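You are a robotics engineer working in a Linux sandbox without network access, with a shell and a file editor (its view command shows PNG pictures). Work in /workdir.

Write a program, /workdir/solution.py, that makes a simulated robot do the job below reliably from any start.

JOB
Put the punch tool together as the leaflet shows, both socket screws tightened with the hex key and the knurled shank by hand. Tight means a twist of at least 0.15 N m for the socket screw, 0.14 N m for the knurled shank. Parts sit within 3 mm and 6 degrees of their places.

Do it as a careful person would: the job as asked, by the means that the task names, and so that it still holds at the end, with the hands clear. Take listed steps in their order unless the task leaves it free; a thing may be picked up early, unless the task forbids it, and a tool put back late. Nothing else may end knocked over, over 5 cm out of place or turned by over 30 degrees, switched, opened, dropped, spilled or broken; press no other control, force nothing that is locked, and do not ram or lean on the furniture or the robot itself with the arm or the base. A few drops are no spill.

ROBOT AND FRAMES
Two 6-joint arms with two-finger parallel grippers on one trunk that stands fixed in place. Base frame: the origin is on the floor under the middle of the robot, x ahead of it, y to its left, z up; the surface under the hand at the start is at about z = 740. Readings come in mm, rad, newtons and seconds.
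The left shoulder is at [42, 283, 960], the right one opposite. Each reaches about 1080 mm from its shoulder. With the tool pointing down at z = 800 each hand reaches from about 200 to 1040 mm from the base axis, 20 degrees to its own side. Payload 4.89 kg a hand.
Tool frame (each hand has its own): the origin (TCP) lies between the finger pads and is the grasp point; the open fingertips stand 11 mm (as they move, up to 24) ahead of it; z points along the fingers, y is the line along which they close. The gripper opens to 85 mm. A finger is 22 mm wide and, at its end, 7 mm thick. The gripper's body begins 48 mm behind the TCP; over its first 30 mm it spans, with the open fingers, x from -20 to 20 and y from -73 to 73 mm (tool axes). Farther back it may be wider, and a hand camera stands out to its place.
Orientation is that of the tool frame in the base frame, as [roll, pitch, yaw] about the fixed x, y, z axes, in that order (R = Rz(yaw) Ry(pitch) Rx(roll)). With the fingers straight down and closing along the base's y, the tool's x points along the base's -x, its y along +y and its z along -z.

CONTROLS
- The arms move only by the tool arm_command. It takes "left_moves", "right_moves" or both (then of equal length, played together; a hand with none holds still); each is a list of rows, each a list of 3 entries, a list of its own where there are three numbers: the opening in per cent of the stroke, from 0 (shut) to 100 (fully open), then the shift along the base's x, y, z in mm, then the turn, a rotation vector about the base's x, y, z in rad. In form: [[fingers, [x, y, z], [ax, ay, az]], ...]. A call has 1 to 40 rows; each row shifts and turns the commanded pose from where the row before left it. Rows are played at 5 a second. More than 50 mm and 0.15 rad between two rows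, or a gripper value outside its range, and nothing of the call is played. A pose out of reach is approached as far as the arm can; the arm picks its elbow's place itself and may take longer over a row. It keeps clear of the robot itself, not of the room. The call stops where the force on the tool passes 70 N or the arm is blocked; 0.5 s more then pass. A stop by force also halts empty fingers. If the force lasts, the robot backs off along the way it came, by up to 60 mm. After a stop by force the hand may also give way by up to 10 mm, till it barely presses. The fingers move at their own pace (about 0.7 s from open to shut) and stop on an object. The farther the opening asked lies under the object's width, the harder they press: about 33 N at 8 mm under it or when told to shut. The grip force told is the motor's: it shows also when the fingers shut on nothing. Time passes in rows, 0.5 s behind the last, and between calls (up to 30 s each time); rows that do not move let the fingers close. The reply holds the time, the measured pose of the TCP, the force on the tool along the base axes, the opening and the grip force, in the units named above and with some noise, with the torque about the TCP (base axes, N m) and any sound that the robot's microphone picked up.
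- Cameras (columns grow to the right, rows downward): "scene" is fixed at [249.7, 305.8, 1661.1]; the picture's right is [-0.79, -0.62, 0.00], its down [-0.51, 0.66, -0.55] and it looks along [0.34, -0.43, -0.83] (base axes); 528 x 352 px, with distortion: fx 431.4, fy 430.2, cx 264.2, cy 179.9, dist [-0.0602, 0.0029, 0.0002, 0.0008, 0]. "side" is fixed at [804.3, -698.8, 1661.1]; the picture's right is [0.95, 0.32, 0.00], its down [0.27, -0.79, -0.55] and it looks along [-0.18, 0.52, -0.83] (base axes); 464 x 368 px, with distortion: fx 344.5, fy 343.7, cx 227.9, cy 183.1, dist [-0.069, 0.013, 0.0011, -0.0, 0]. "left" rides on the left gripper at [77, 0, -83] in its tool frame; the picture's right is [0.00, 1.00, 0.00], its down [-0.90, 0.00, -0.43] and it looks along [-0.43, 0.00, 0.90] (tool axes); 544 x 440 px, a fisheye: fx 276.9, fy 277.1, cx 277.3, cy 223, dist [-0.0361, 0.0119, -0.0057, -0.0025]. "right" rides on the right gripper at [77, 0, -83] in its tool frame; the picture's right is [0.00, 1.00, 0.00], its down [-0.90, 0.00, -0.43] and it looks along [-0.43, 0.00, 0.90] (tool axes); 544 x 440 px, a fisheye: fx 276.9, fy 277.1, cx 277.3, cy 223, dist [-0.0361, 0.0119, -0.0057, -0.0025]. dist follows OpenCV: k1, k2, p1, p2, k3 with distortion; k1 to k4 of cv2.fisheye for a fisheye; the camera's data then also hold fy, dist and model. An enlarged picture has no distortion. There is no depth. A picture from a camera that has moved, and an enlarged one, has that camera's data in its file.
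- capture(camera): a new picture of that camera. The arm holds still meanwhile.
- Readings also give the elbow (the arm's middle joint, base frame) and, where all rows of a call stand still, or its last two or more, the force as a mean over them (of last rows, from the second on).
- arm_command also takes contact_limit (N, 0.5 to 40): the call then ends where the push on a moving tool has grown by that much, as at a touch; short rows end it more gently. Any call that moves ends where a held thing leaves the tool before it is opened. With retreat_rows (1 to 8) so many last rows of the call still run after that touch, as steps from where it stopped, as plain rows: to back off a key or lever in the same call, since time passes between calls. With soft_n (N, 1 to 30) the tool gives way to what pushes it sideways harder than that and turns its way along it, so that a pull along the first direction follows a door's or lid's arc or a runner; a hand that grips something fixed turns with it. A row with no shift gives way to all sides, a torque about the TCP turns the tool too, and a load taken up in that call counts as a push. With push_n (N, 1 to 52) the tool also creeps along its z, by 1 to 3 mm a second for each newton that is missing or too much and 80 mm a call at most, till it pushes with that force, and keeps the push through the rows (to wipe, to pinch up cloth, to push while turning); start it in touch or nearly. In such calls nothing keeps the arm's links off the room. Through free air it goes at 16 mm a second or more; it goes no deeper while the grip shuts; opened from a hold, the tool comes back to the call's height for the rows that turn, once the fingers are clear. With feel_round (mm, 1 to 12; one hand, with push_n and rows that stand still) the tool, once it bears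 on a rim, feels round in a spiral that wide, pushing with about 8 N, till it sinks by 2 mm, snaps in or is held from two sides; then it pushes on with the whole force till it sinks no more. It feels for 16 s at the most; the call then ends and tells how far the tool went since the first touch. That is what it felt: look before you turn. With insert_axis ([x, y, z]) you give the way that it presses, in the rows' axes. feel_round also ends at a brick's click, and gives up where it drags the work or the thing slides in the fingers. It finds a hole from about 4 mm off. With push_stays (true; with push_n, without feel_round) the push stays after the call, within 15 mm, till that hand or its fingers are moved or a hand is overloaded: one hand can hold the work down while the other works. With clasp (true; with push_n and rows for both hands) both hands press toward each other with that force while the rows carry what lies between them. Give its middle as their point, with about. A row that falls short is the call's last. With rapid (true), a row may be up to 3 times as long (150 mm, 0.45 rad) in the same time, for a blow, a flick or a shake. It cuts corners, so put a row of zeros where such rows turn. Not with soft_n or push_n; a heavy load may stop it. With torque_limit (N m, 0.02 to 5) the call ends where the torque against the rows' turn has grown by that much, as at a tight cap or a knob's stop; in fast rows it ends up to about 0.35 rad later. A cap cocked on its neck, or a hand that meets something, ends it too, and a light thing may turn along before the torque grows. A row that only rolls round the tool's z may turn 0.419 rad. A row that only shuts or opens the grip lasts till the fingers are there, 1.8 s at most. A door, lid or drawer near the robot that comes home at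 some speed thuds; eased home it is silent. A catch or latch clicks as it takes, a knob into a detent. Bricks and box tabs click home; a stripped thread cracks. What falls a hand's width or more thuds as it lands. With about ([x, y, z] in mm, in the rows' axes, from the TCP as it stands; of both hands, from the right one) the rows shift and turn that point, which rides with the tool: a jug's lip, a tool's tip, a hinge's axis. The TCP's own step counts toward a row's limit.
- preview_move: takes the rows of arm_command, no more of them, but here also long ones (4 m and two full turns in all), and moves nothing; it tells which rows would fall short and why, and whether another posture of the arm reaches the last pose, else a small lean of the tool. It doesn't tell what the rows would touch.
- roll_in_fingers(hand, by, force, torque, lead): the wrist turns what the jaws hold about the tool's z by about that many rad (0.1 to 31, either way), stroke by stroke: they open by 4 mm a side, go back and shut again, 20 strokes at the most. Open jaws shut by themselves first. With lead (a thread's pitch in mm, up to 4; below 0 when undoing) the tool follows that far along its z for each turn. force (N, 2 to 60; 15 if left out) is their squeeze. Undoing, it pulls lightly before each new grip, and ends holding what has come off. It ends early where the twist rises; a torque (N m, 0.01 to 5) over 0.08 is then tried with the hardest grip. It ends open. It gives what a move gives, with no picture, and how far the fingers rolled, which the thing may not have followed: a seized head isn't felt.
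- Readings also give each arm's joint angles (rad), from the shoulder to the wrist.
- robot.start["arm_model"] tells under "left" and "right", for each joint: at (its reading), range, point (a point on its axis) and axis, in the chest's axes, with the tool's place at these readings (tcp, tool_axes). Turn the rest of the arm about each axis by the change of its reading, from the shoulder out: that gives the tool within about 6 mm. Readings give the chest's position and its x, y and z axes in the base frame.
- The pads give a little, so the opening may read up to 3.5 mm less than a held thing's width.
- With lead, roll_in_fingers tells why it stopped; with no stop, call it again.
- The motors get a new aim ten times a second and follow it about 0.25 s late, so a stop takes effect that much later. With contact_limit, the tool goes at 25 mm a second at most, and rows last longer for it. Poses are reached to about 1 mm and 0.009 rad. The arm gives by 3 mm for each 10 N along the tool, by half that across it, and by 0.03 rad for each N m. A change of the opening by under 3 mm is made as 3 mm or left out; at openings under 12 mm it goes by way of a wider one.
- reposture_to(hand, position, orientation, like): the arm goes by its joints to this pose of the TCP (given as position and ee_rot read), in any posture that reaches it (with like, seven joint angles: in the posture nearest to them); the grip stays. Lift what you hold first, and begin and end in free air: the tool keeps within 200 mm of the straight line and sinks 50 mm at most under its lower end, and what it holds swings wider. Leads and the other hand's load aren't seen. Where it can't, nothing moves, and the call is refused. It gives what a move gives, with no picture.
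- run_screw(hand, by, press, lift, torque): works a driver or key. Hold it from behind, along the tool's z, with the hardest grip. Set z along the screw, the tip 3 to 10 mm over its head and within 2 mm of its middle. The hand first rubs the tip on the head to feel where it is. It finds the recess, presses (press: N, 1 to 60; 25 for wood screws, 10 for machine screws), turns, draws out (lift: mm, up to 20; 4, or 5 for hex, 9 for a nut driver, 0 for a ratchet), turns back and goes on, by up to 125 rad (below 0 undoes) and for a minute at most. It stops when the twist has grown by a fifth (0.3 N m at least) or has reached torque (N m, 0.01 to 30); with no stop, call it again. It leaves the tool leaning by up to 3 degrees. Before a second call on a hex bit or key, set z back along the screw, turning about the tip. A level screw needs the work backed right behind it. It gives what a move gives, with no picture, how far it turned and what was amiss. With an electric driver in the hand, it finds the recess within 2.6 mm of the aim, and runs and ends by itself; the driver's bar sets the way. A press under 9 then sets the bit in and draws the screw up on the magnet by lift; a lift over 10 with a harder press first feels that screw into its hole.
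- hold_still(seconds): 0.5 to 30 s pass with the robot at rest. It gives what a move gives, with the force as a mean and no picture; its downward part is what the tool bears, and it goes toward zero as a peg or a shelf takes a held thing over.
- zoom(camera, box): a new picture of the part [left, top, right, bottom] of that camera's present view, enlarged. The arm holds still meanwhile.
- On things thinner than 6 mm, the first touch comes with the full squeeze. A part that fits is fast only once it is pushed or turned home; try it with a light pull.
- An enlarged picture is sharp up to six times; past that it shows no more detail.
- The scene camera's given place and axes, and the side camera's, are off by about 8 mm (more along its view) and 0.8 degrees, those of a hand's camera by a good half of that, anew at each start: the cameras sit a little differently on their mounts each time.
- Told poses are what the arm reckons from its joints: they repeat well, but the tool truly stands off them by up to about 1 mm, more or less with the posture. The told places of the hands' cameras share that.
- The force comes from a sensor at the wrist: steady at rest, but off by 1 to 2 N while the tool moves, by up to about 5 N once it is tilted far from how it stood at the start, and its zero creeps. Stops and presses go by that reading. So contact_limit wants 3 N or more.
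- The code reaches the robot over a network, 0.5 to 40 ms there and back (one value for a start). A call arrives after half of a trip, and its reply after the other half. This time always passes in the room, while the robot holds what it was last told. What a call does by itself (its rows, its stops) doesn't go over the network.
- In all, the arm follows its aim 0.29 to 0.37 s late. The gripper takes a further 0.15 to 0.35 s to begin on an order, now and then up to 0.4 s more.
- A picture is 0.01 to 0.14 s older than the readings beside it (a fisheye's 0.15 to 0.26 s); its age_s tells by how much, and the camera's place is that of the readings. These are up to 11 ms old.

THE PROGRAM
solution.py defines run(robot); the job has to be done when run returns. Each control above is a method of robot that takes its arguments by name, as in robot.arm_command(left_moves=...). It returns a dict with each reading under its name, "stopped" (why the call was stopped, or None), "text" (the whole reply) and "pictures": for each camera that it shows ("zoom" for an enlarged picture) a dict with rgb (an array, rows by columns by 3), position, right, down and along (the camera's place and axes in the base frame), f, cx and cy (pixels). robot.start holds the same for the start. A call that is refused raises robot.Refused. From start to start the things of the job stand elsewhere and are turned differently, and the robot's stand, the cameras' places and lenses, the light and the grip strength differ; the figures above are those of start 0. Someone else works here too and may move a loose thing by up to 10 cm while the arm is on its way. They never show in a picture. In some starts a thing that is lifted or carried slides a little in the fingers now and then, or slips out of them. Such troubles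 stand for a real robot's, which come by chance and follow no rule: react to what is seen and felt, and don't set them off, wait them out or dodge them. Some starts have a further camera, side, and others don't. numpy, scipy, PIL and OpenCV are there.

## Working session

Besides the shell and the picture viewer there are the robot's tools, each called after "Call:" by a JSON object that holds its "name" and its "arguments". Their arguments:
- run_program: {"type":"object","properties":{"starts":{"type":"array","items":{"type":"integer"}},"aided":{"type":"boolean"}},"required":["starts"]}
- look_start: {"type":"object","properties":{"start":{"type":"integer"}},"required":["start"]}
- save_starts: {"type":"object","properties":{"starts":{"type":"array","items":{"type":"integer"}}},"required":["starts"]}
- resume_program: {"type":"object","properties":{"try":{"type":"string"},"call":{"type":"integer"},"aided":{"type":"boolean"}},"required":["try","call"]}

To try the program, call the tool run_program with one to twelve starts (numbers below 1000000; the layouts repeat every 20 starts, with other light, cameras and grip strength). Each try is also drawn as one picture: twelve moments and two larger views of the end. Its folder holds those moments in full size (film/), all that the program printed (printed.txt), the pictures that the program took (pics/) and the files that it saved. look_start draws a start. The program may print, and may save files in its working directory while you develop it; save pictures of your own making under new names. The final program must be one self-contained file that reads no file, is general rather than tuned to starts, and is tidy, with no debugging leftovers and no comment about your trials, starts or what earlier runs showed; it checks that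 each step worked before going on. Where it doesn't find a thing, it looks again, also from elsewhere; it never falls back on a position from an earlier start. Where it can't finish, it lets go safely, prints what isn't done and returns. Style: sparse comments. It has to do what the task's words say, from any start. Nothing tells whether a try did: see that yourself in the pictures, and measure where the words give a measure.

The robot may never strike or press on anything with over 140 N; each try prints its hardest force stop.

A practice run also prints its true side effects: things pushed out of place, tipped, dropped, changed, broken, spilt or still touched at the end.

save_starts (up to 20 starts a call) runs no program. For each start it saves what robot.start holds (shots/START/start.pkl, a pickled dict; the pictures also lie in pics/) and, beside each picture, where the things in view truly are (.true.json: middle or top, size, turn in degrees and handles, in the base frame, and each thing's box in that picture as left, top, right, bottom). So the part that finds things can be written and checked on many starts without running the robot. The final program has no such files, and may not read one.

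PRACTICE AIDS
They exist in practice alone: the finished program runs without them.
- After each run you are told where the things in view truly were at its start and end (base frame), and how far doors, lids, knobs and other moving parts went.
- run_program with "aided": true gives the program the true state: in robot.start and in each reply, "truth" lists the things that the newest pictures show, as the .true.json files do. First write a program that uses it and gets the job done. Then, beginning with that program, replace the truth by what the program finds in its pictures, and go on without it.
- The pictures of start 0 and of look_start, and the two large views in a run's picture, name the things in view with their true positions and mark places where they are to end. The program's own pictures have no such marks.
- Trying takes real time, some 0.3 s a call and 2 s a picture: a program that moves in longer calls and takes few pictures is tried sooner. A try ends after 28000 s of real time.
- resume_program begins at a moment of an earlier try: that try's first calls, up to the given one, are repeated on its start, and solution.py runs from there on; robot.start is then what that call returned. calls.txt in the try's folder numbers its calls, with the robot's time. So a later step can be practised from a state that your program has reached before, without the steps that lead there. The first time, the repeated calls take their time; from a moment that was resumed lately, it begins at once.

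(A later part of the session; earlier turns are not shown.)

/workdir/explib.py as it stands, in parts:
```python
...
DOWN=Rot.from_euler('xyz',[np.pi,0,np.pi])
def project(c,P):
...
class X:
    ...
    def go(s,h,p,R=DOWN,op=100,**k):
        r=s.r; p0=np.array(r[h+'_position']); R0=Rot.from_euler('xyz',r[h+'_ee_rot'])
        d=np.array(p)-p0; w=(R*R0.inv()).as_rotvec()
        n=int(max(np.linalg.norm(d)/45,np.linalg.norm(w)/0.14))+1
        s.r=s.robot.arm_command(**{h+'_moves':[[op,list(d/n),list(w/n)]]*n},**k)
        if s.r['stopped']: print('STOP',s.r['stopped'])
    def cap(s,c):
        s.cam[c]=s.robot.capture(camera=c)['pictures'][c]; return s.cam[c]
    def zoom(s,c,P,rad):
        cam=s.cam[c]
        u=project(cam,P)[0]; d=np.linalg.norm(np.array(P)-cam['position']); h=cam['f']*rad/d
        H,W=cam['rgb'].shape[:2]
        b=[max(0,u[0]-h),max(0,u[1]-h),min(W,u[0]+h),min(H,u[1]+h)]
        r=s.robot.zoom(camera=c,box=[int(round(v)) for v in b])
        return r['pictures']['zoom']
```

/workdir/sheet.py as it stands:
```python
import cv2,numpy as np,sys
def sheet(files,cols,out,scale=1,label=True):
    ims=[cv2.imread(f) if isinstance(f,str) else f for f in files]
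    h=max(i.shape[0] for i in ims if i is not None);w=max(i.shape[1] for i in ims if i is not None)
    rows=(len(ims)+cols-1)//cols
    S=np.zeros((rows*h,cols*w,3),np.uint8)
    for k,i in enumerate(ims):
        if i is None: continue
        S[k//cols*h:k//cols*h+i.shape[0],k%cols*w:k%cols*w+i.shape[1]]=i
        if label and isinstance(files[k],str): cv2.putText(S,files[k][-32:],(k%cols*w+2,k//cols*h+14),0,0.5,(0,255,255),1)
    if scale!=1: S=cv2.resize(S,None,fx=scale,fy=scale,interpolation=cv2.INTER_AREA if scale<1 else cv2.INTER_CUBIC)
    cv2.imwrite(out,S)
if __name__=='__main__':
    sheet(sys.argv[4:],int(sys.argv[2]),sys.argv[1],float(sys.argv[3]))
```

View /workdir/leaflet.png

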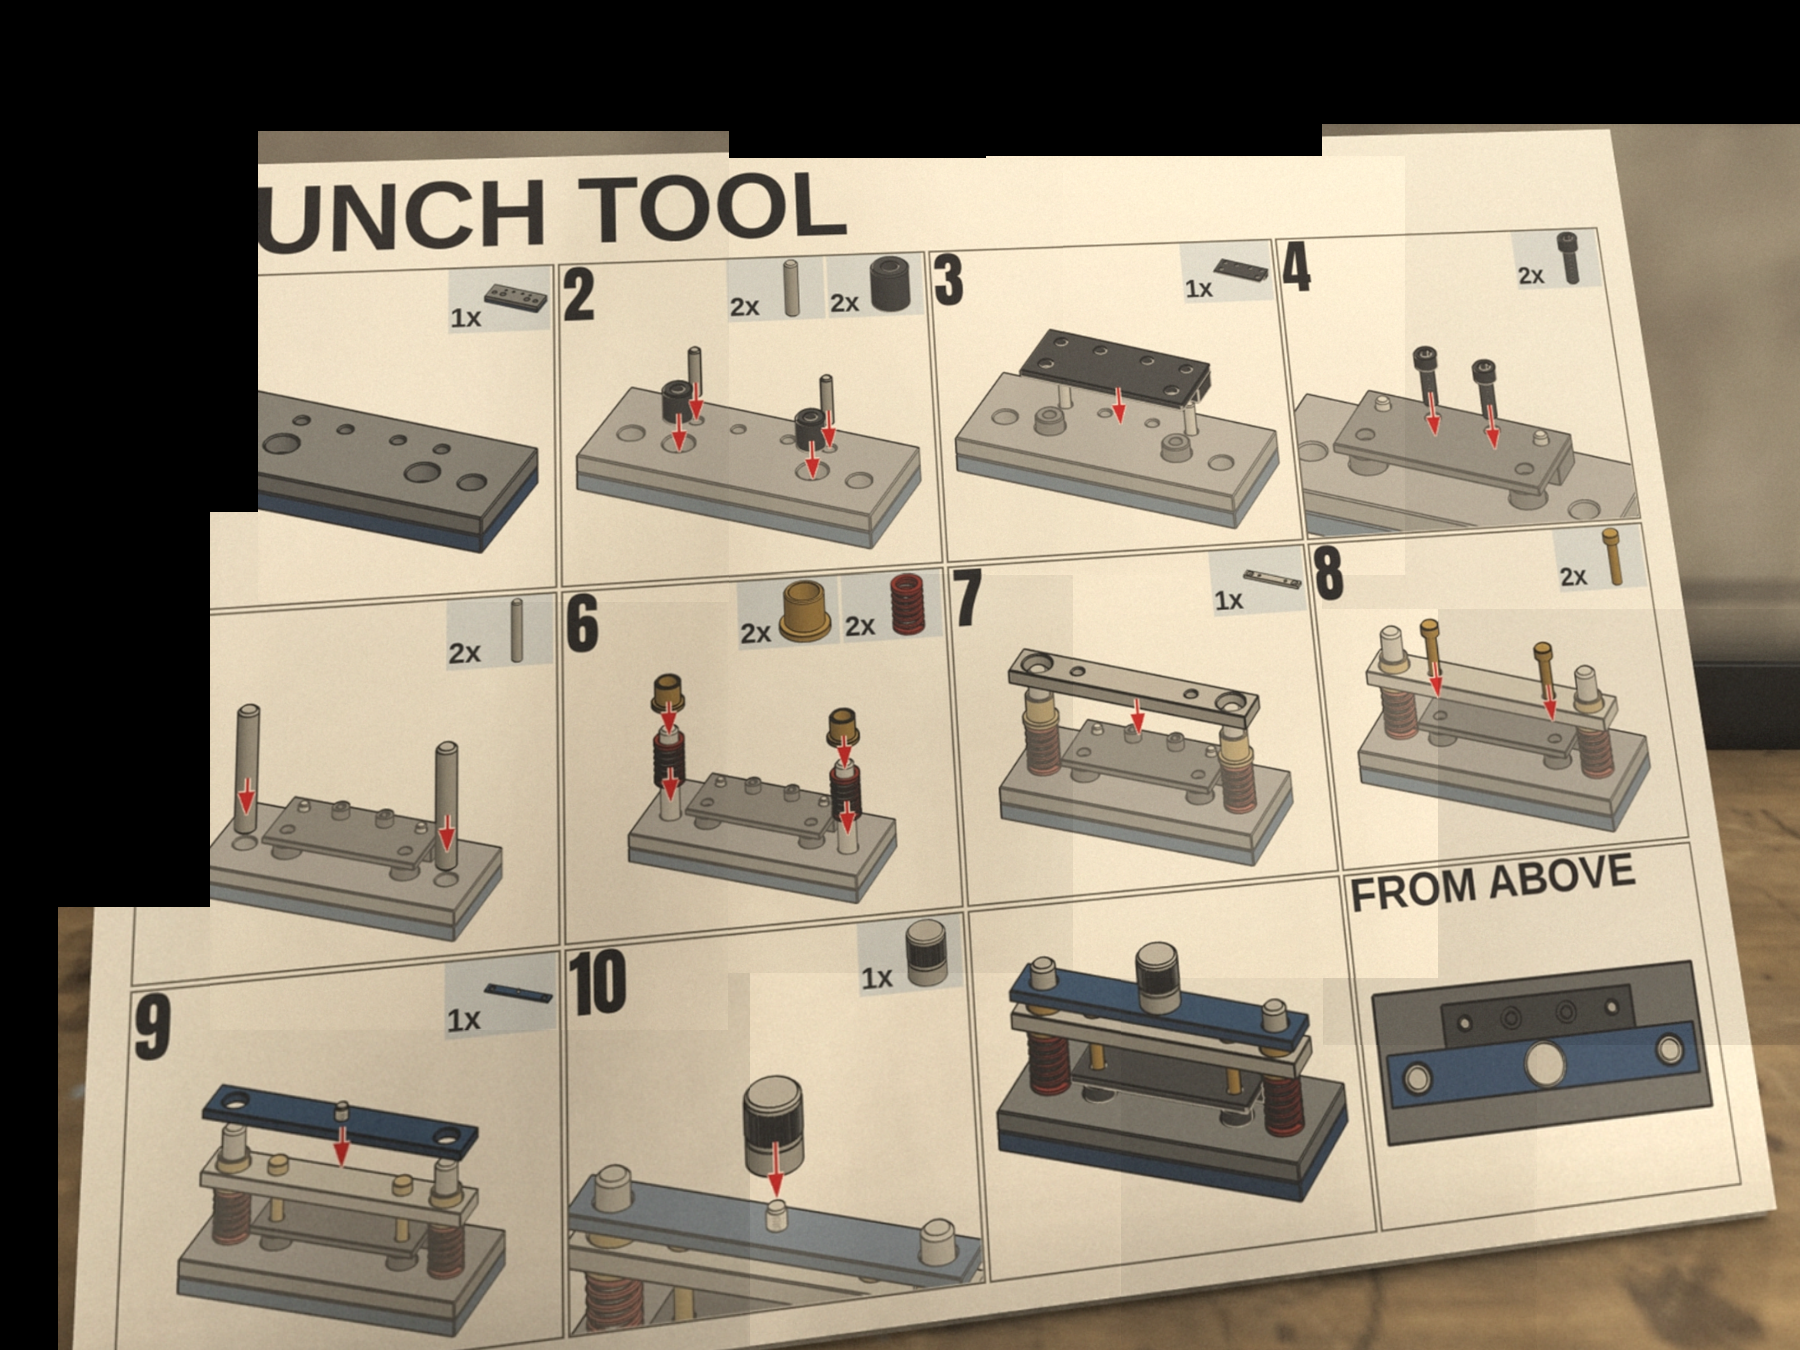

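```bash
cd /workdir; cat explib.py > solution.py; cat >> solution.py <<'E'
def run(robot):
    x=X(robot)
    def view(h,p,items):
        x.go(h,p); robot.hold_still(seconds=1); x.cap(h)
        for P,r in items: x.zoom(h,P,r)
    view('right',[640,-130,930],[([600,-130,770],130),([600,-180,770],50),([600,-80,770],50)])
    view('right',[500,-50,860],[([485,-54,755],80)])
    view('right',[440,-230,850],[([419,-206,755],30),([441,-321,760],40),([560,-310,760],50)])
    view('right',[560,-330,850],[([560,-310,755],50),([702,-381,770],120)])
    view('right',[730,-400,900],[([730,-381,770],120),([762,-381,770],30),([595,-510,750],40)])
    view('right',[580,-500,850],[([595,-510,750],30)])
    x.go('right',[600,-400,1000])
    view('left',[660,160,950],[([690,165,770],130),([715,215,830],70),([665,215,780],50)])
    view('left',[660,60,900],[([717,91,780],35),([732,24,770],40),([650,30,750],50)])
    view('left',[480,250,980],[([540,300,820],110)])
E
```

```text
(no output)
```

Call:
{"name": "run_program", "arguments": {"starts": [3], "aided": true}}

```text
start 3: the program ran to its end; ended at 33 s after 48 calls; force stops 0; side effects: none; picture: runs/004_start3/film.png
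truly, at the start (base frame, mm): stripper plate middle [485.0, -54.0, 749.0], turned 118.0 degrees; punch bar middle [702.0, -381.0, 766.0], turned -87.0 degrees; head plate middle [762.0, -380.0, 769.0], turned -90.0 degrees; guide pillar middle [715.0, 240.0, 809.0], turned -90.0 degrees; dowel pin middle [665.0, 240.0, 773.0], turned -90.0 degrees; die button middle [507.0, -399.0, 752.0], turned -174.0 degrees; die spring middle [441.0, -321.0, 760.0], turned -25.0 degrees; guide bush middle [416.0, -432.0, 752.0], turned 86.0 degrees; round punch middle [750.0, 158.0, 765.0], turned -117.0 degrees; guide pillar middle [715.0, 190.0, 809.0], turned -90.0 degrees; dowel pin middle [665.0, 190.0, 773.0], turned -90.0 degrees; die button middle [419.0, -206.0, 752.0], turned -101.0 degrees; die spring middle [751.0, -138.0, 760.0], turned 77.0 degrees; guide bush middle [595.0, -510.0, 752.0], turned 140.0 degrees; round punch middle [732.0, 24.0, 765.0], turned -170.0 degrees; socket screw middle [717.0, 91.0, 772.0], turned -138.0 degrees
truly, at the end (base frame, mm): stripper plate middle [485.0, -54.0, 749.0], turned 118.0 degrees; punch bar middle [702.0, -381.0, 766.0], turned -87.0 degrees; head plate middle [762.0, -380.0, 769.0], turned -90.0 degrees; guide pillar middle [715.0, 240.0, 809.0], turned -90.0 degrees; dowel pin middle [665.0, 240.0, 773.0], turned -90.0 degrees; die button middle [507.0, -399.0, 752.0], turned -174.0 degrees; die spring middle [441.0, -321.0, 760.0], turned -25.0 degrees; guide bush middle [416.0, -432.0, 752.0], turned 86.0 degrees; round punch middle [750.0, 158.0, 765.0], turned -117.0 degrees; guide pillar middle [715.0, 190.0, 809.0], turned -90.0 degrees; dowel pin middle [665.0, 190.0, 773.0], turned -90.0 degrees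; die button middle [419.0, -206.0, 752.0], turned -101.0 degrees; die spring middle [751.0, -138.0, 760.0], turned 77.0 degrees; guide bush middle [595.0, -510.0, 752.0], turned 140.0 degrees; round punch middle [732.0, 24.0, 765.0], turned -170.0 degrees; socket screw middle [717.0, 91.0, 772.0], turned -138.0 degrees
```

```bash
cd /workdir; cat runs/004*/printed.txt; python3 sheet.py /tmp/a.png 3 1 $(ls runs/004*/pics/*zoom.png | head -9);python3 sheet.py /tmp/b.png 4 0.9 $(ls runs/004*/pics/*zoom.png | tail -n +10)
```

```text
(no output)
```

View /tmp/a.png

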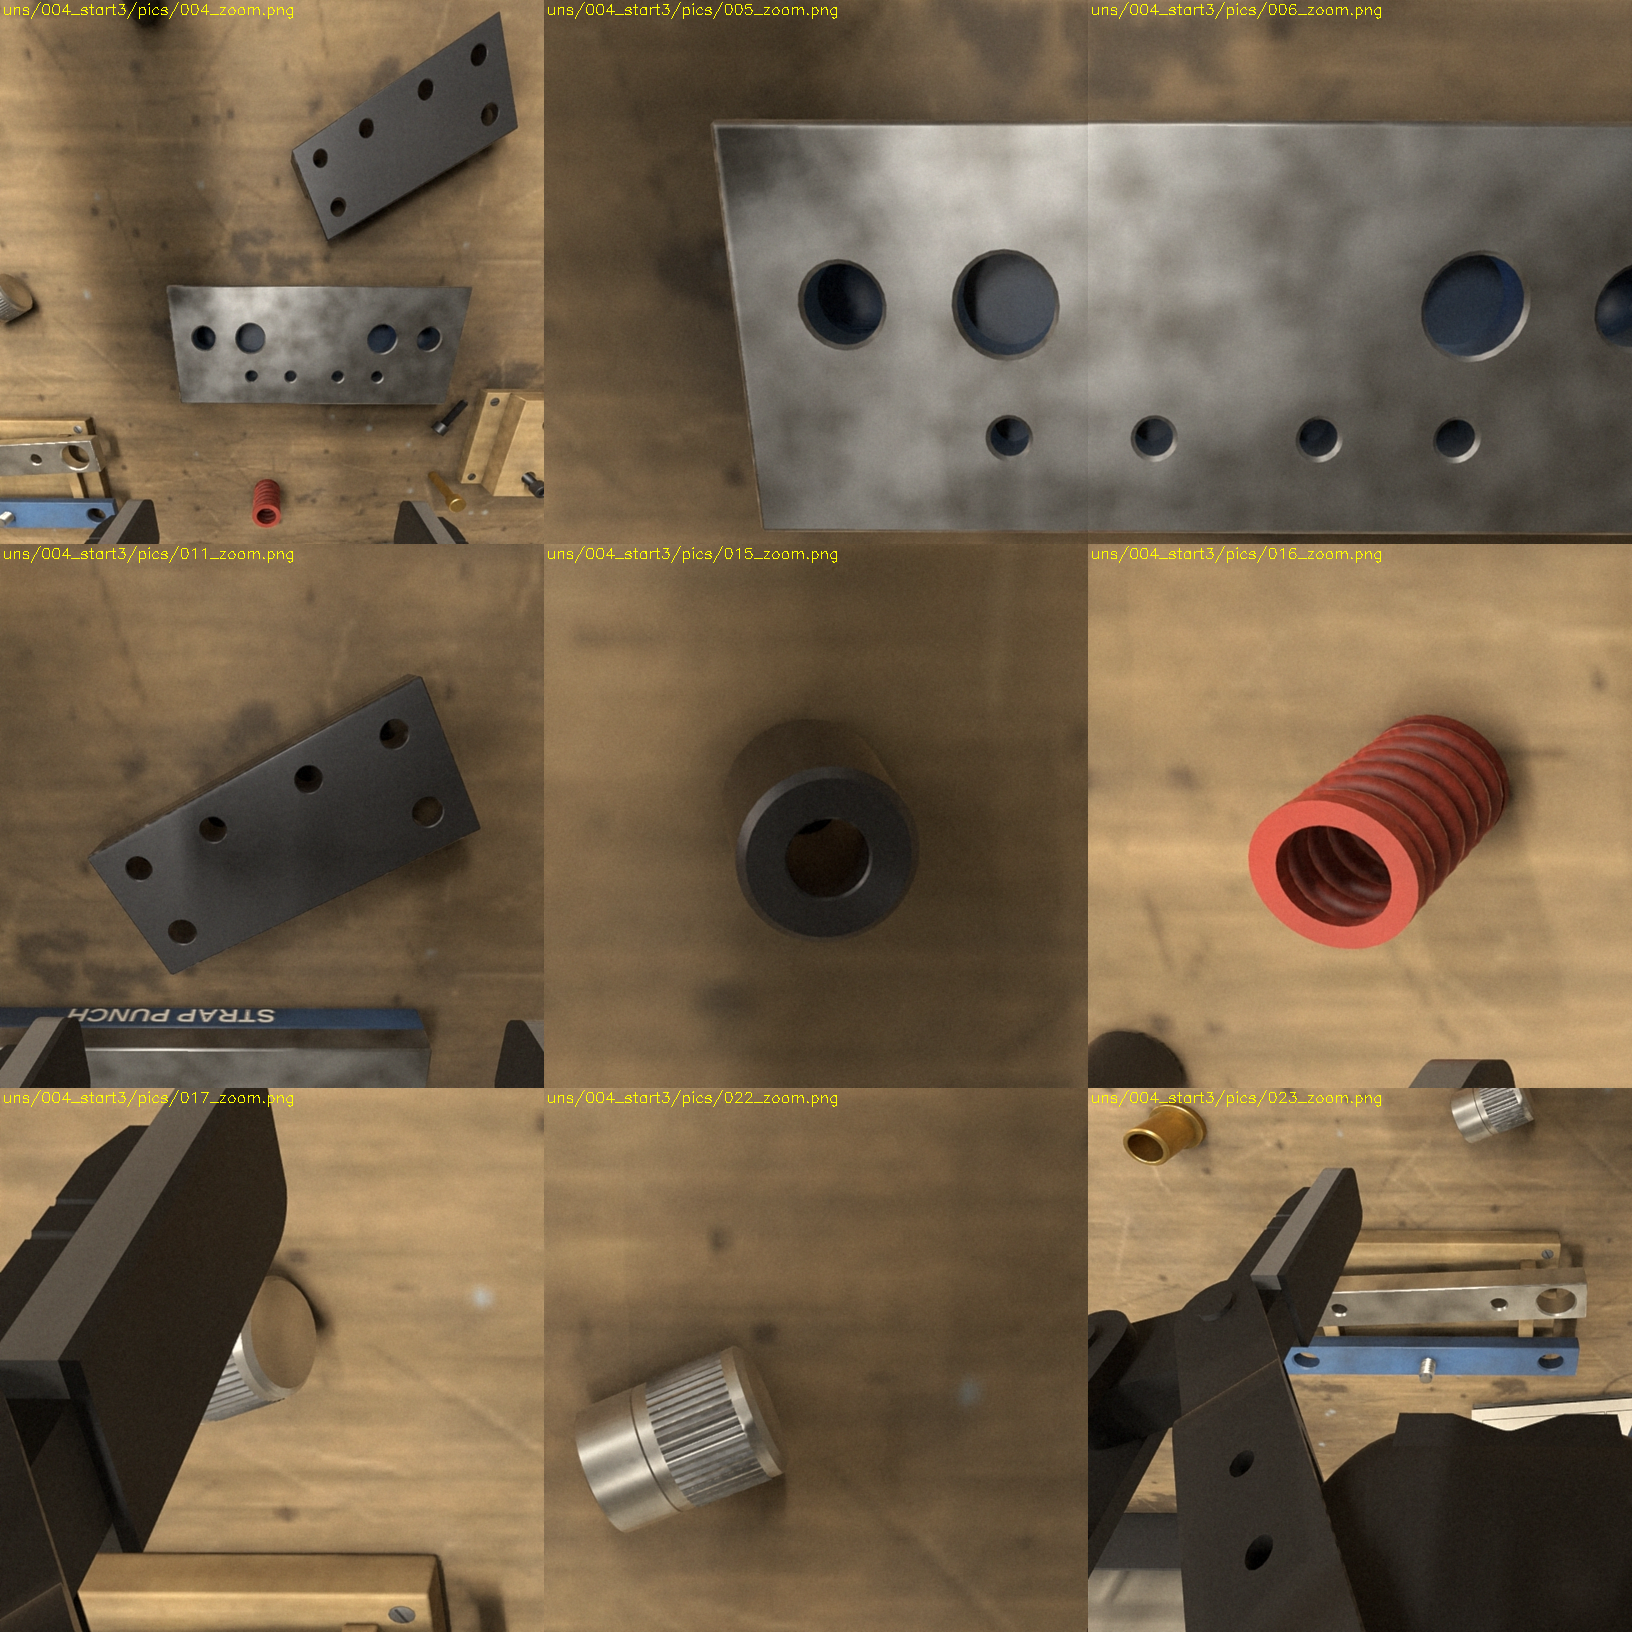

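View /tmp/b.png

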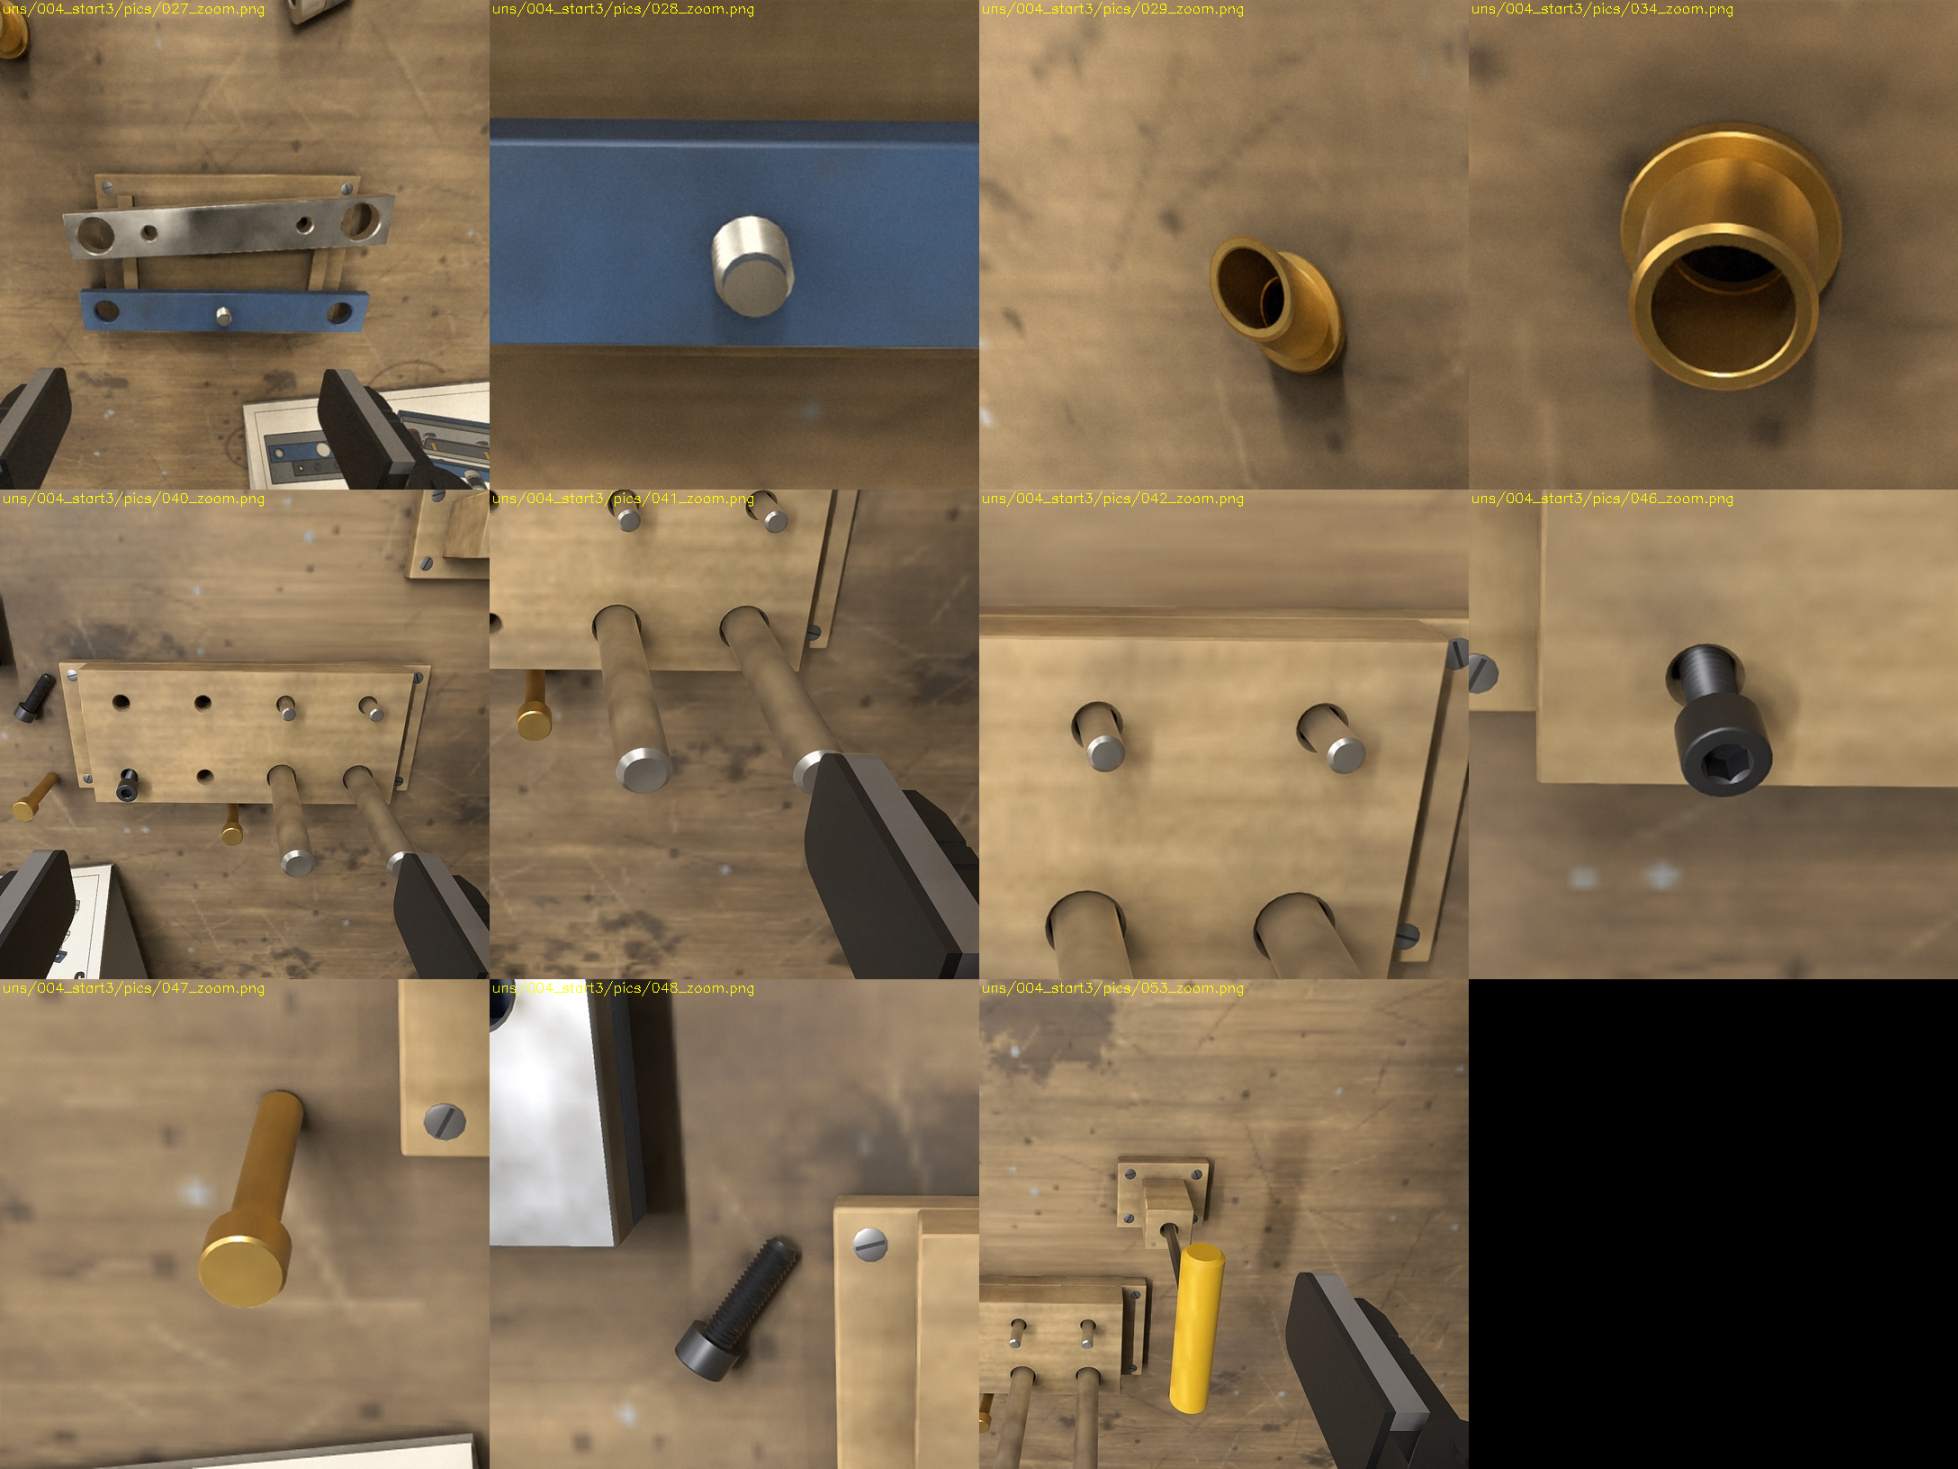

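```bash
cd /workdir; cat explib.py > solution.py; cat >> solution.py <<'E'
def run(robot):
    x=X(robot)
    R=Rot.from_rotvec([0,0.1,0])*DOWN
    def both(pl,pr):
        r=x.r;mv={};ds={}
        for h,p in (('left',pl),('right',pr)):
            ds[h]=(np.array(p)-np.array(r[h+'_position']),(R*Rot.from_euler('xyz',r[h+'_ee_rot']).inv()).as_rotvec())
        n=int(max(np.linalg.norm(d) for d,w in ds.values())/45)+1
        x.r=robot.arm_command(**{h+'_moves':[[100,list(d/n),list(w/n)]]*n+[[100,[0,0,0],[0,0,0]]]*3 for h,(d,w) in ds.items()})
        if x.r['stopped']: print(x.r['stopped'])
        x.cap('left');x.cap('right')
    z=970
    for px,yl,yr in ((760,330,-170),(610,330,-170),(460,330,-170),(460,90,-420),(610,90,-420),(760,90,-420)):
        both([px,yl,z],[px,yr,z])
E
```

```text
(no output)
```

Call:
{"name": "run_program", "arguments": {"starts": [0,1,2,4], "aided": true}}

```text
start 0: the program ran to its end; ended at 13 s after 18 calls; force stops 0; side effects: none; picture: runs/005_start0/film.png
truly, at the start (base frame, mm): stripper plate middle [845.0, 180.0, 749.0], turned 64.0 degrees; punch bar middle [701.0, -429.0, 766.0], turned -87.0 degrees; head plate middle [762.0, -430.0, 769.0], turned -90.0 degrees; guide pillar middle [715.0, 190.0, 809.0], turned -90.0 degrees; dowel pin middle [665.0, 190.0, 773.0], turned -90.0 degrees; die button middle [461.0, -83.0, 752.0], turned 170.0 degrees; die spring middle [400.0, -408.0, 760.0], turned 86.0 degrees; guide bush middle [758.0, -243.0, 752.0], turned -33.0 degrees; round punch middle [750.0, -9.0, 765.0], turned -62.0 degrees; guide pillar middle [715.0, 140.0, 809.0], turned -90.0 degrees; dowel pin middle [665.0, 140.0, 773.0], turned -90.0 degrees; die button middle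 [586.0, -328.0, 752.0], turned -8.0 degrees; die spring middle [733.0, -176.0, 760.0], turned -19.0 degrees; guide bush middle [512.0, -476.0, 752.0], turned 11.0 degrees; round punch middle [714.0, -75.0, 765.0], turned 80.0 degrees; socket screw middle [672.0, -8.0, 752.0], turned -69.0 degrees
truly, at the end (base frame, mm): stripper plate middle [845.0, 180.0, 749.0], turned 64.0 degrees; punch bar middle [701.0, -429.0, 766.0], turned -87.0 degrees; head plate middle [762.0, -430.0, 769.0], turned -90.0 degrees; guide pillar middle [715.0, 190.0, 809.0], turned -90.0 degrees; dowel pin middle [665.0, 190.0, 773.0], turned -90.0 degrees; die button middle [461.0, -83.0, 752.0], turned 170.0 degrees; die spring middle [400.0, -408.0, 760.0], turned 86.0 degrees; guide bush middle [758.0, -243.0, 752.0], turned -33.0 degrees; round punch middle [750.0, -9.0, 765.0], turned -62.0 degrees; guide pillar middle [715.0, 140.0, 809.0], turned -90.0 degrees; dowel pin middle [665.0, 140.0, 773.0], turned -90.0 degrees; die button middle [586.0, -328.0, 752.0], turned -8.0 degrees; die spring middle [733.0, -176.0, 760.0], turned -19.0 degrees; guide bush middle [512.0, -476.0, 752.0], turned 11.0 degrees; round punch middle [714.0, -75.0, 765.0], turned 80.0 degrees; socket screw middle [672.0, -8.0, 752.0], turned -69.0 degrees

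start 1: the program ran to its end; ended at 14 s after 18 calls; force stops 0; side effects: none; picture: runs/005_start1/film.png
truly, at the start (base frame, mm): stripper plate middle [462.0, 169.0, 749.0], turned 39.0 degrees; punch bar middle [707.0, -332.0, 766.0], turned -89.0 degrees; head plate middle [762.0, -330.0, 769.0], turned -90.0 degrees; guide pillar middle [715.0, 290.0, 809.0], turned -90.0 degrees; dowel pin middle [665.0, 290.0, 773.0], turned -90.0 degrees; die button middle [629.0, -358.0, 752.0], turned 168.0 degrees; die spring middle [513.0, -3.0, 760.0], turned 127.0 degrees; guide bush middle [727.0, -484.0, 752.0], turned -55.0 degrees; round punch middle [779.0, 180.0, 765.0], turned 102.0 degrees; guide pillar middle [715.0, 240.0, 809.0], turned -90.0 degrees; dowel pin middle [665.0, 240.0, 773.0], turned -90.0 degrees; die button middle [750.0, -133.0, 752.0], turned -142.0 degrees; die spring middle [575.0, -215.0, 760.0], turned -53.0 degrees; guide bush middle [476.0, -264.0, 752.0], turned 63.0 degrees; round punch middle [733.0, 23.0, 765.0], turned 10.0 degrees; socket screw middle [665.0, 190.0, 771.0], turned -90.0 degrees
truly, at the end (base frame, mm): stripper plate middle [462.0, 169.0, 749.0], turned 39.0 degrees; punch bar middle [707.0, -332.0, 766.0], turned -89.0 degrees; head plate middle [762.0, -330.0, 769.0], turned -90.0 degrees; guide pillar middle [715.0, 290.0, 809.0], turned -90.0 degrees; dowel pin middle [665.0, 290.0, 773.0], turned -90.0 degrees; die button middle [629.0, -358.0, 752.0], turned 168.0 degrees; die spring middle [513.0, -3.0, 760.0], turned 127.0 degrees; guide bush middle [727.0, -484.0, 752.0], turned -55.0 degrees; round punch middle [779.0, 180.0, 765.0], turned 102.0 degrees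; guide pillar middle [715.0, 240.0, 809.0], turned -90.0 degrees; dowel pin middle [665.0, 240.0, 773.0], turned -90.0 degrees; die button middle [750.0, -133.0, 752.0], turned -142.0 degrees; die spring middle [575.0, -215.0, 760.0], turned -53.0 degrees; guide bush middle [476.0, -264.0, 752.0], turned 63.0 degrees; round punch middle [733.0, 23.0, 765.0], turned 10.0 degrees; socket screw middle [665.0, 190.0, 771.0], turned -90.0 degrees

start 2: the program ran to its end; ended at 14 s after 18 calls; force stops 0; side effects: none; picture: runs/005_start2/film.png
truly, at the start (base frame, mm): stripper plate middle [441.0, 2.0, 749.0], turned 149.0 degrees; punch bar middle [698.0, -430.0, 766.0], turned -90.0 degrees; head plate middle [753.0, -431.0, 769.0], turned -87.0 degrees; guide pillar middle [715.0, 190.0, 809.0], turned -90.0 degrees; dowel pin middle [665.0, 190.0, 773.0], turned -90.0 degrees; die button middle [595.0, -312.0, 752.0], turned 54.0 degrees; die spring middle [754.0, -145.0, 760.0], turned -45.0 degrees; guide bush middle [435.0, -414.0, 752.0], turned -83.0 degrees; round punch middle [798.0, 58.0, 765.0], turned 42.0 degrees; guide pillar middle [715.0, 140.0, 809.0], turned -90.0 degrees; dowel pin middle [665.0, 140.0, 773.0], turned -90.0 degrees; die button middle [561.0, -433.0, 752.0], turned 85.0 degrees; die spring middle [702.0, -197.0, 760.0], turned -47.0 degrees; guide bush middle [465.0, -178.0, 752.0], turned 18.0 degrees; round punch middle [798.0, -46.0, 765.0], turned 146.0 degrees; socket screw middle [670.0, 7.0, 757.0], turned -125.0 degrees
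truly, at the end (base frame, mm): stripper plate middle [441.0, 2.0, 749.0], turned 149.0 degrees; punch bar middle [698.0, -430.0, 766.0], turned -90.0 degrees; head plate middle [753.0, -431.0, 769.0], turned -87.0 degrees; guide pillar middle [715.0, 190.0, 809.0], turned -90.0 degrees; dowel pin middle [665.0, 190.0, 773.0], turned -90.0 degrees; die button middle [595.0, -312.0, 752.0], turned 54.0 degrees; die spring middle [754.0, -145.0, 760.0], turned -45.0 degrees; guide bush middle [435.0, -414.0, 752.0], turned -83.0 degrees; round punch middle [798.0, 58.0, 765.0], turned 42.0 degrees; guide pillar middle [715.0, 140.0, 809.0], turned -90.0 degrees; dowel pin middle [665.0, 140.0, 773.0], turned -90.0 degrees; die button middle [561.0, -433.0, 752.0], turned 85.0 degrees; die spring middle [702.0, -197.0, 760.0], turned -47.0 degrees; guide bush middle [465.0, -178.0, 752.0], turned 18.0 degrees; round punch middle [798.0, -46.0, 765.0], turned 146.0 degrees; socket screw middle [670.0, 7.0, 757.0], turned -125.0 degrees

start 4: the program ran to its end; ended at 14 s after 18 calls; force stops 0; side effects: none; picture: runs/005_start4/film.png
truly, at the start (base frame, mm): stripper plate middle [449.0, 129.0, 749.0], turned -83.0 degrees; punch bar middle [648.0, -280.0, 766.0], turned -90.0 degrees; head plate middle [712.0, -280.0, 769.0], turned -90.0 degrees; guide pillar middle [665.0, 340.0, 809.0], turned -90.0 degrees; dowel pin middle [615.0, 340.0, 773.0], turned -90.0 degrees; die button middle [750.0, 88.0, 752.0], turned 140.0 degrees; die spring middle [739.0, -39.0, 760.0], turned -138.0 degrees; guide bush middle [390.0, -304.0, 752.0], turned -163.0 degrees; round punch middle [774.0, 225.0, 765.0], turned 125.0 degrees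; guide pillar middle [665.0, 290.0, 809.0], turned -90.0 degrees; dowel pin middle [615.0, 290.0, 773.0], turned -90.0 degrees; die button middle [381.0, 23.0, 752.0], turned -28.0 degrees; die spring middle [564.0, -313.0, 760.0], turned -130.0 degrees; guide bush middle [680.0, -105.0, 752.0], turned 150.0 degrees; round punch middle [764.0, 130.0, 765.0], turned 42.0 degrees; socket screw middle [744.0, 211.0, 745.0], turned -2.0 degrees
truly, at the end (base frame, mm): stripper plate middle [449.0, 129.0, 749.0], turned -83.0 degrees; punch bar middle [648.0, -280.0, 766.0], turned -90.0 degrees; head plate middle [712.0, -280.0, 769.0], turned -90.0 degrees; guide pillar middle [665.0, 340.0, 809.0], turned -90.0 degrees; dowel pin middle [615.0, 340.0, 773.0], turned -90.0 degrees; die button middle [750.0, 88.0, 752.0], turned 140.0 degrees; die spring middle [739.0, -39.0, 760.0], turned -138.0 degrees; guide bush middle [390.0, -304.0, 752.0], turned -163.0 degrees; round punch middle [774.0, 225.0, 765.0], turned 125.0 degrees; guide pillar middle [665.0, 290.0, 809.0], turned -90.0 degrees; dowel pin middle [615.0, 290.0, 773.0], turned -90.0 degrees; die button middle [381.0, 23.0, 752.0], turned -28.0 degrees; die spring middle [564.0, -313.0, 760.0], turned -130.0 degrees; guide bush middle [680.0, -105.0, 752.0], turned 150.0 degrees; round punch middle [764.0, 130.0, 765.0], turned 42.0 degrees; socket screw middle [744.0, 211.0, 745.0], turned -2.0 degrees
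```

```bash
cd /workdir; ls runs; python3 sheet.py /tmp/a.png 4 0.9 $(ls runs/005*/pics/*.png | grep -v 000_)
```

```text
002_start3
003_start3
004_start3
005_start0
005_start1
005_start2
005_start4
```

View /tmp/a.png

```text
read_image /tmp/a.png failed: ret.returncode=1, ret.stderr=b'convert: the picture is 1958x4752 pixels; each side may be at most 4096\n'
```

```bash
cd /workdir; cat > dev.py <<'E'
import json,glob,cv2,numpy as np
from sheet import sheet
def load(f):
    c=json.load(open(f[:-3]+'json'))
    c={k:(np.array(v) if isinstance(v,list) else v) for k,v in c.items()}
    c['rgb']=cv2.imread(f)[:,:,::-1].copy(); c['file']=f
    return c
def truth(s):
    seen={}
    for f in glob.glob(f'/workdir/shots/{s%20}/pics/*.true.json'):
        for t in json.load(open(f))['things']:
            t.pop('box',None); seen[(t['name'],tuple(t['centre']))]=t
    return [seen[k] for k in sorted(seen)]
E
python3 - <<'E'
from dev import *
from explib import project
out=[]
for f in sorted(glob.glob('runs/005_start0/pics/0*.png'))[4:]:
    c=load(f);p=c['position']
    xs=np.arange(-200,200)+p[0]+40;ys=np.arange(-240,240)+p[1]
    G=np.stack(np.meshgrid(xs,ys,[745],indexing='ij'),-1).reshape(-1,3)
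    u=project(c,G).reshape(400,480,2).astype(np.float32)
    out.append(cv2.remap(c['rgb'],u[...,0],u[...,1],cv2.INTER_CUBIC)[:,:,::-1])
sheet(out,4,'/tmp/a.png')
E
```

```text
(no output)
```

View /tmp/a.png

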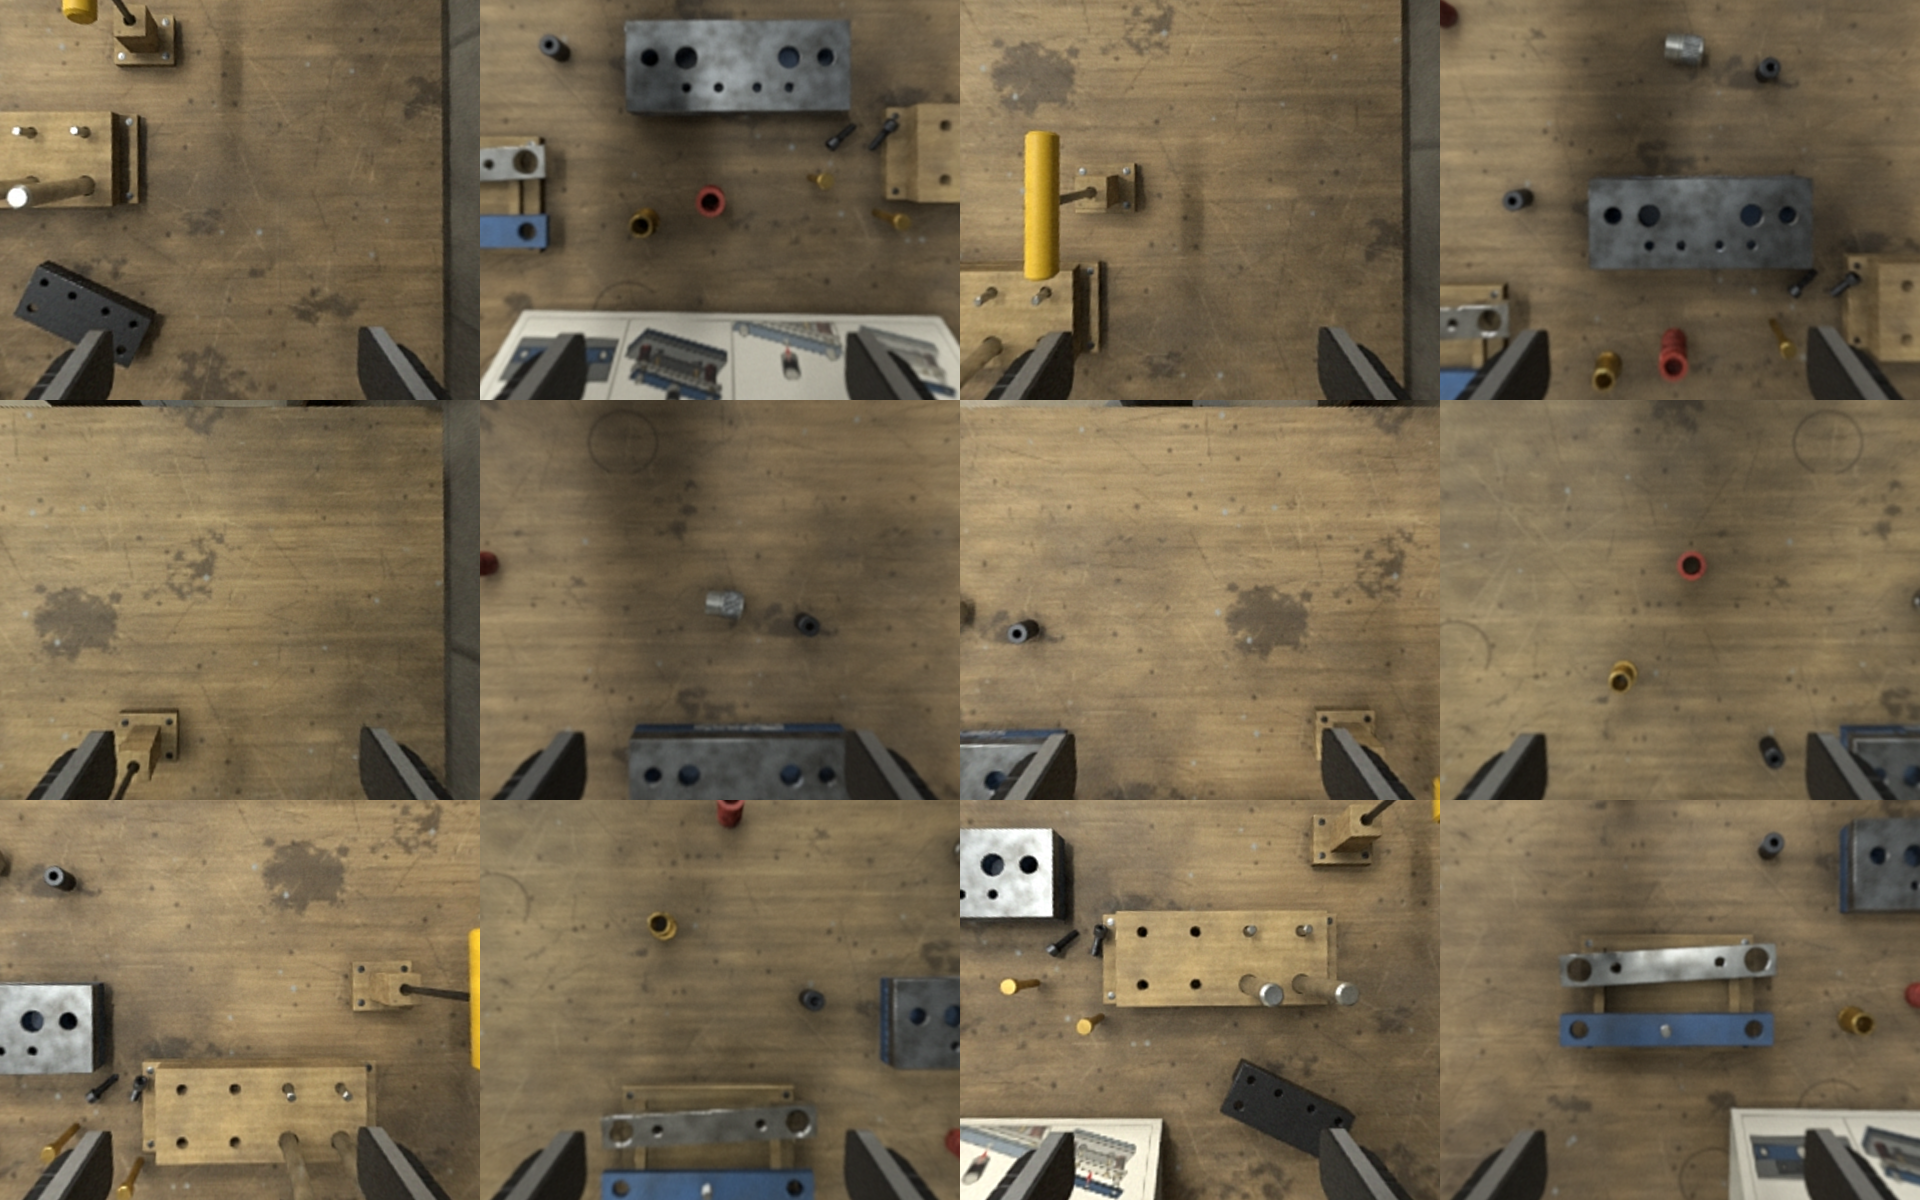

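```bash
cd /workdir; cat explib.py > solution.py; cat >> solution.py <<'E'
def run(robot):
    x=X(robot);log=[]
    RL=Rot.from_rotvec([-np.pi/4,0,0])*DOWN
    PL=np.array([520,100,950.])
    T=PL+RL.apply([0,0,-50])
    d=np.array([0,.7071,-.7071])
    RR=Rot.from_rotvec([np.pi/4,0,0])*DOWN
    PR=T-330*d-RR.apply([77,0,-83])
    x.go('right',PR,RR)
    for roll,op in ((np.pi/2,100),(np.pi/2,50),(np.pi/2,25),(np.pi/2,0),(0,0),(0,100)):
        x.go('left',PL,RL*Rot.from_rotvec([0,0,roll]),op)
        r=robot.hold_still(seconds=1.5)
        x.cap('right')
        z=x.zoom('right',T,110)
        z2=x.zoom('right',PL,40)
        log.append((r['left_position'],r['left_ee_rot'],r['left_opening'],z,z2))
    z=x.zoom('right',T+RL.apply([0,0,-100]),200)
    log.append((r['left_position'],r['left_ee_rot'],r['left_opening'],z,z))
    pickle.dump(log,open('grip.pkl','wb'))
    x.go('left',[600,300,1000]);x.go('right',[600,-200,1000])
    log=[]
    for h in ('right','left'):
        B=np.array([600,-130,770.])
        for yaw,tilt,hh,off in ((0,0,130,60),(0,0,60,20),(1.5,0,120,60),(-1.5,0,120,60),(0,-0.5,100,30),(0,0.4,100,30),(0.8,0,60,30),(-0.8,0,60,30)):
            R=Rot.from_rotvec([0,0,yaw])*Rot.from_rotvec([0,tilt,0])*DOWN
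            x.go(h,B-R.apply([off,0,hh]),R)
            r=robot.hold_still(seconds=1.)
            c=x.cap(h)
            zs=[x.zoom(h,B+[10,dy,0],50) for dy in (-55,55)]
            r2=robot.hold_still(seconds=.5)
            print(r[h+'_position'],r2[h+'_position'],r[h+'_ee_rot'],r2[h+'_ee_rot'],B-R.apply([off,0,hh]),R.as_euler('xyz').round(3))
            log.append((h,r[h+'_position'],r[h+'_ee_rot'],c,zs))
        x.go(h,[600,-400 if h=='right' else 300,1000])
    pickle.dump(log,open('cal.pkl','wb'))
E
```

```text
(no output)
```

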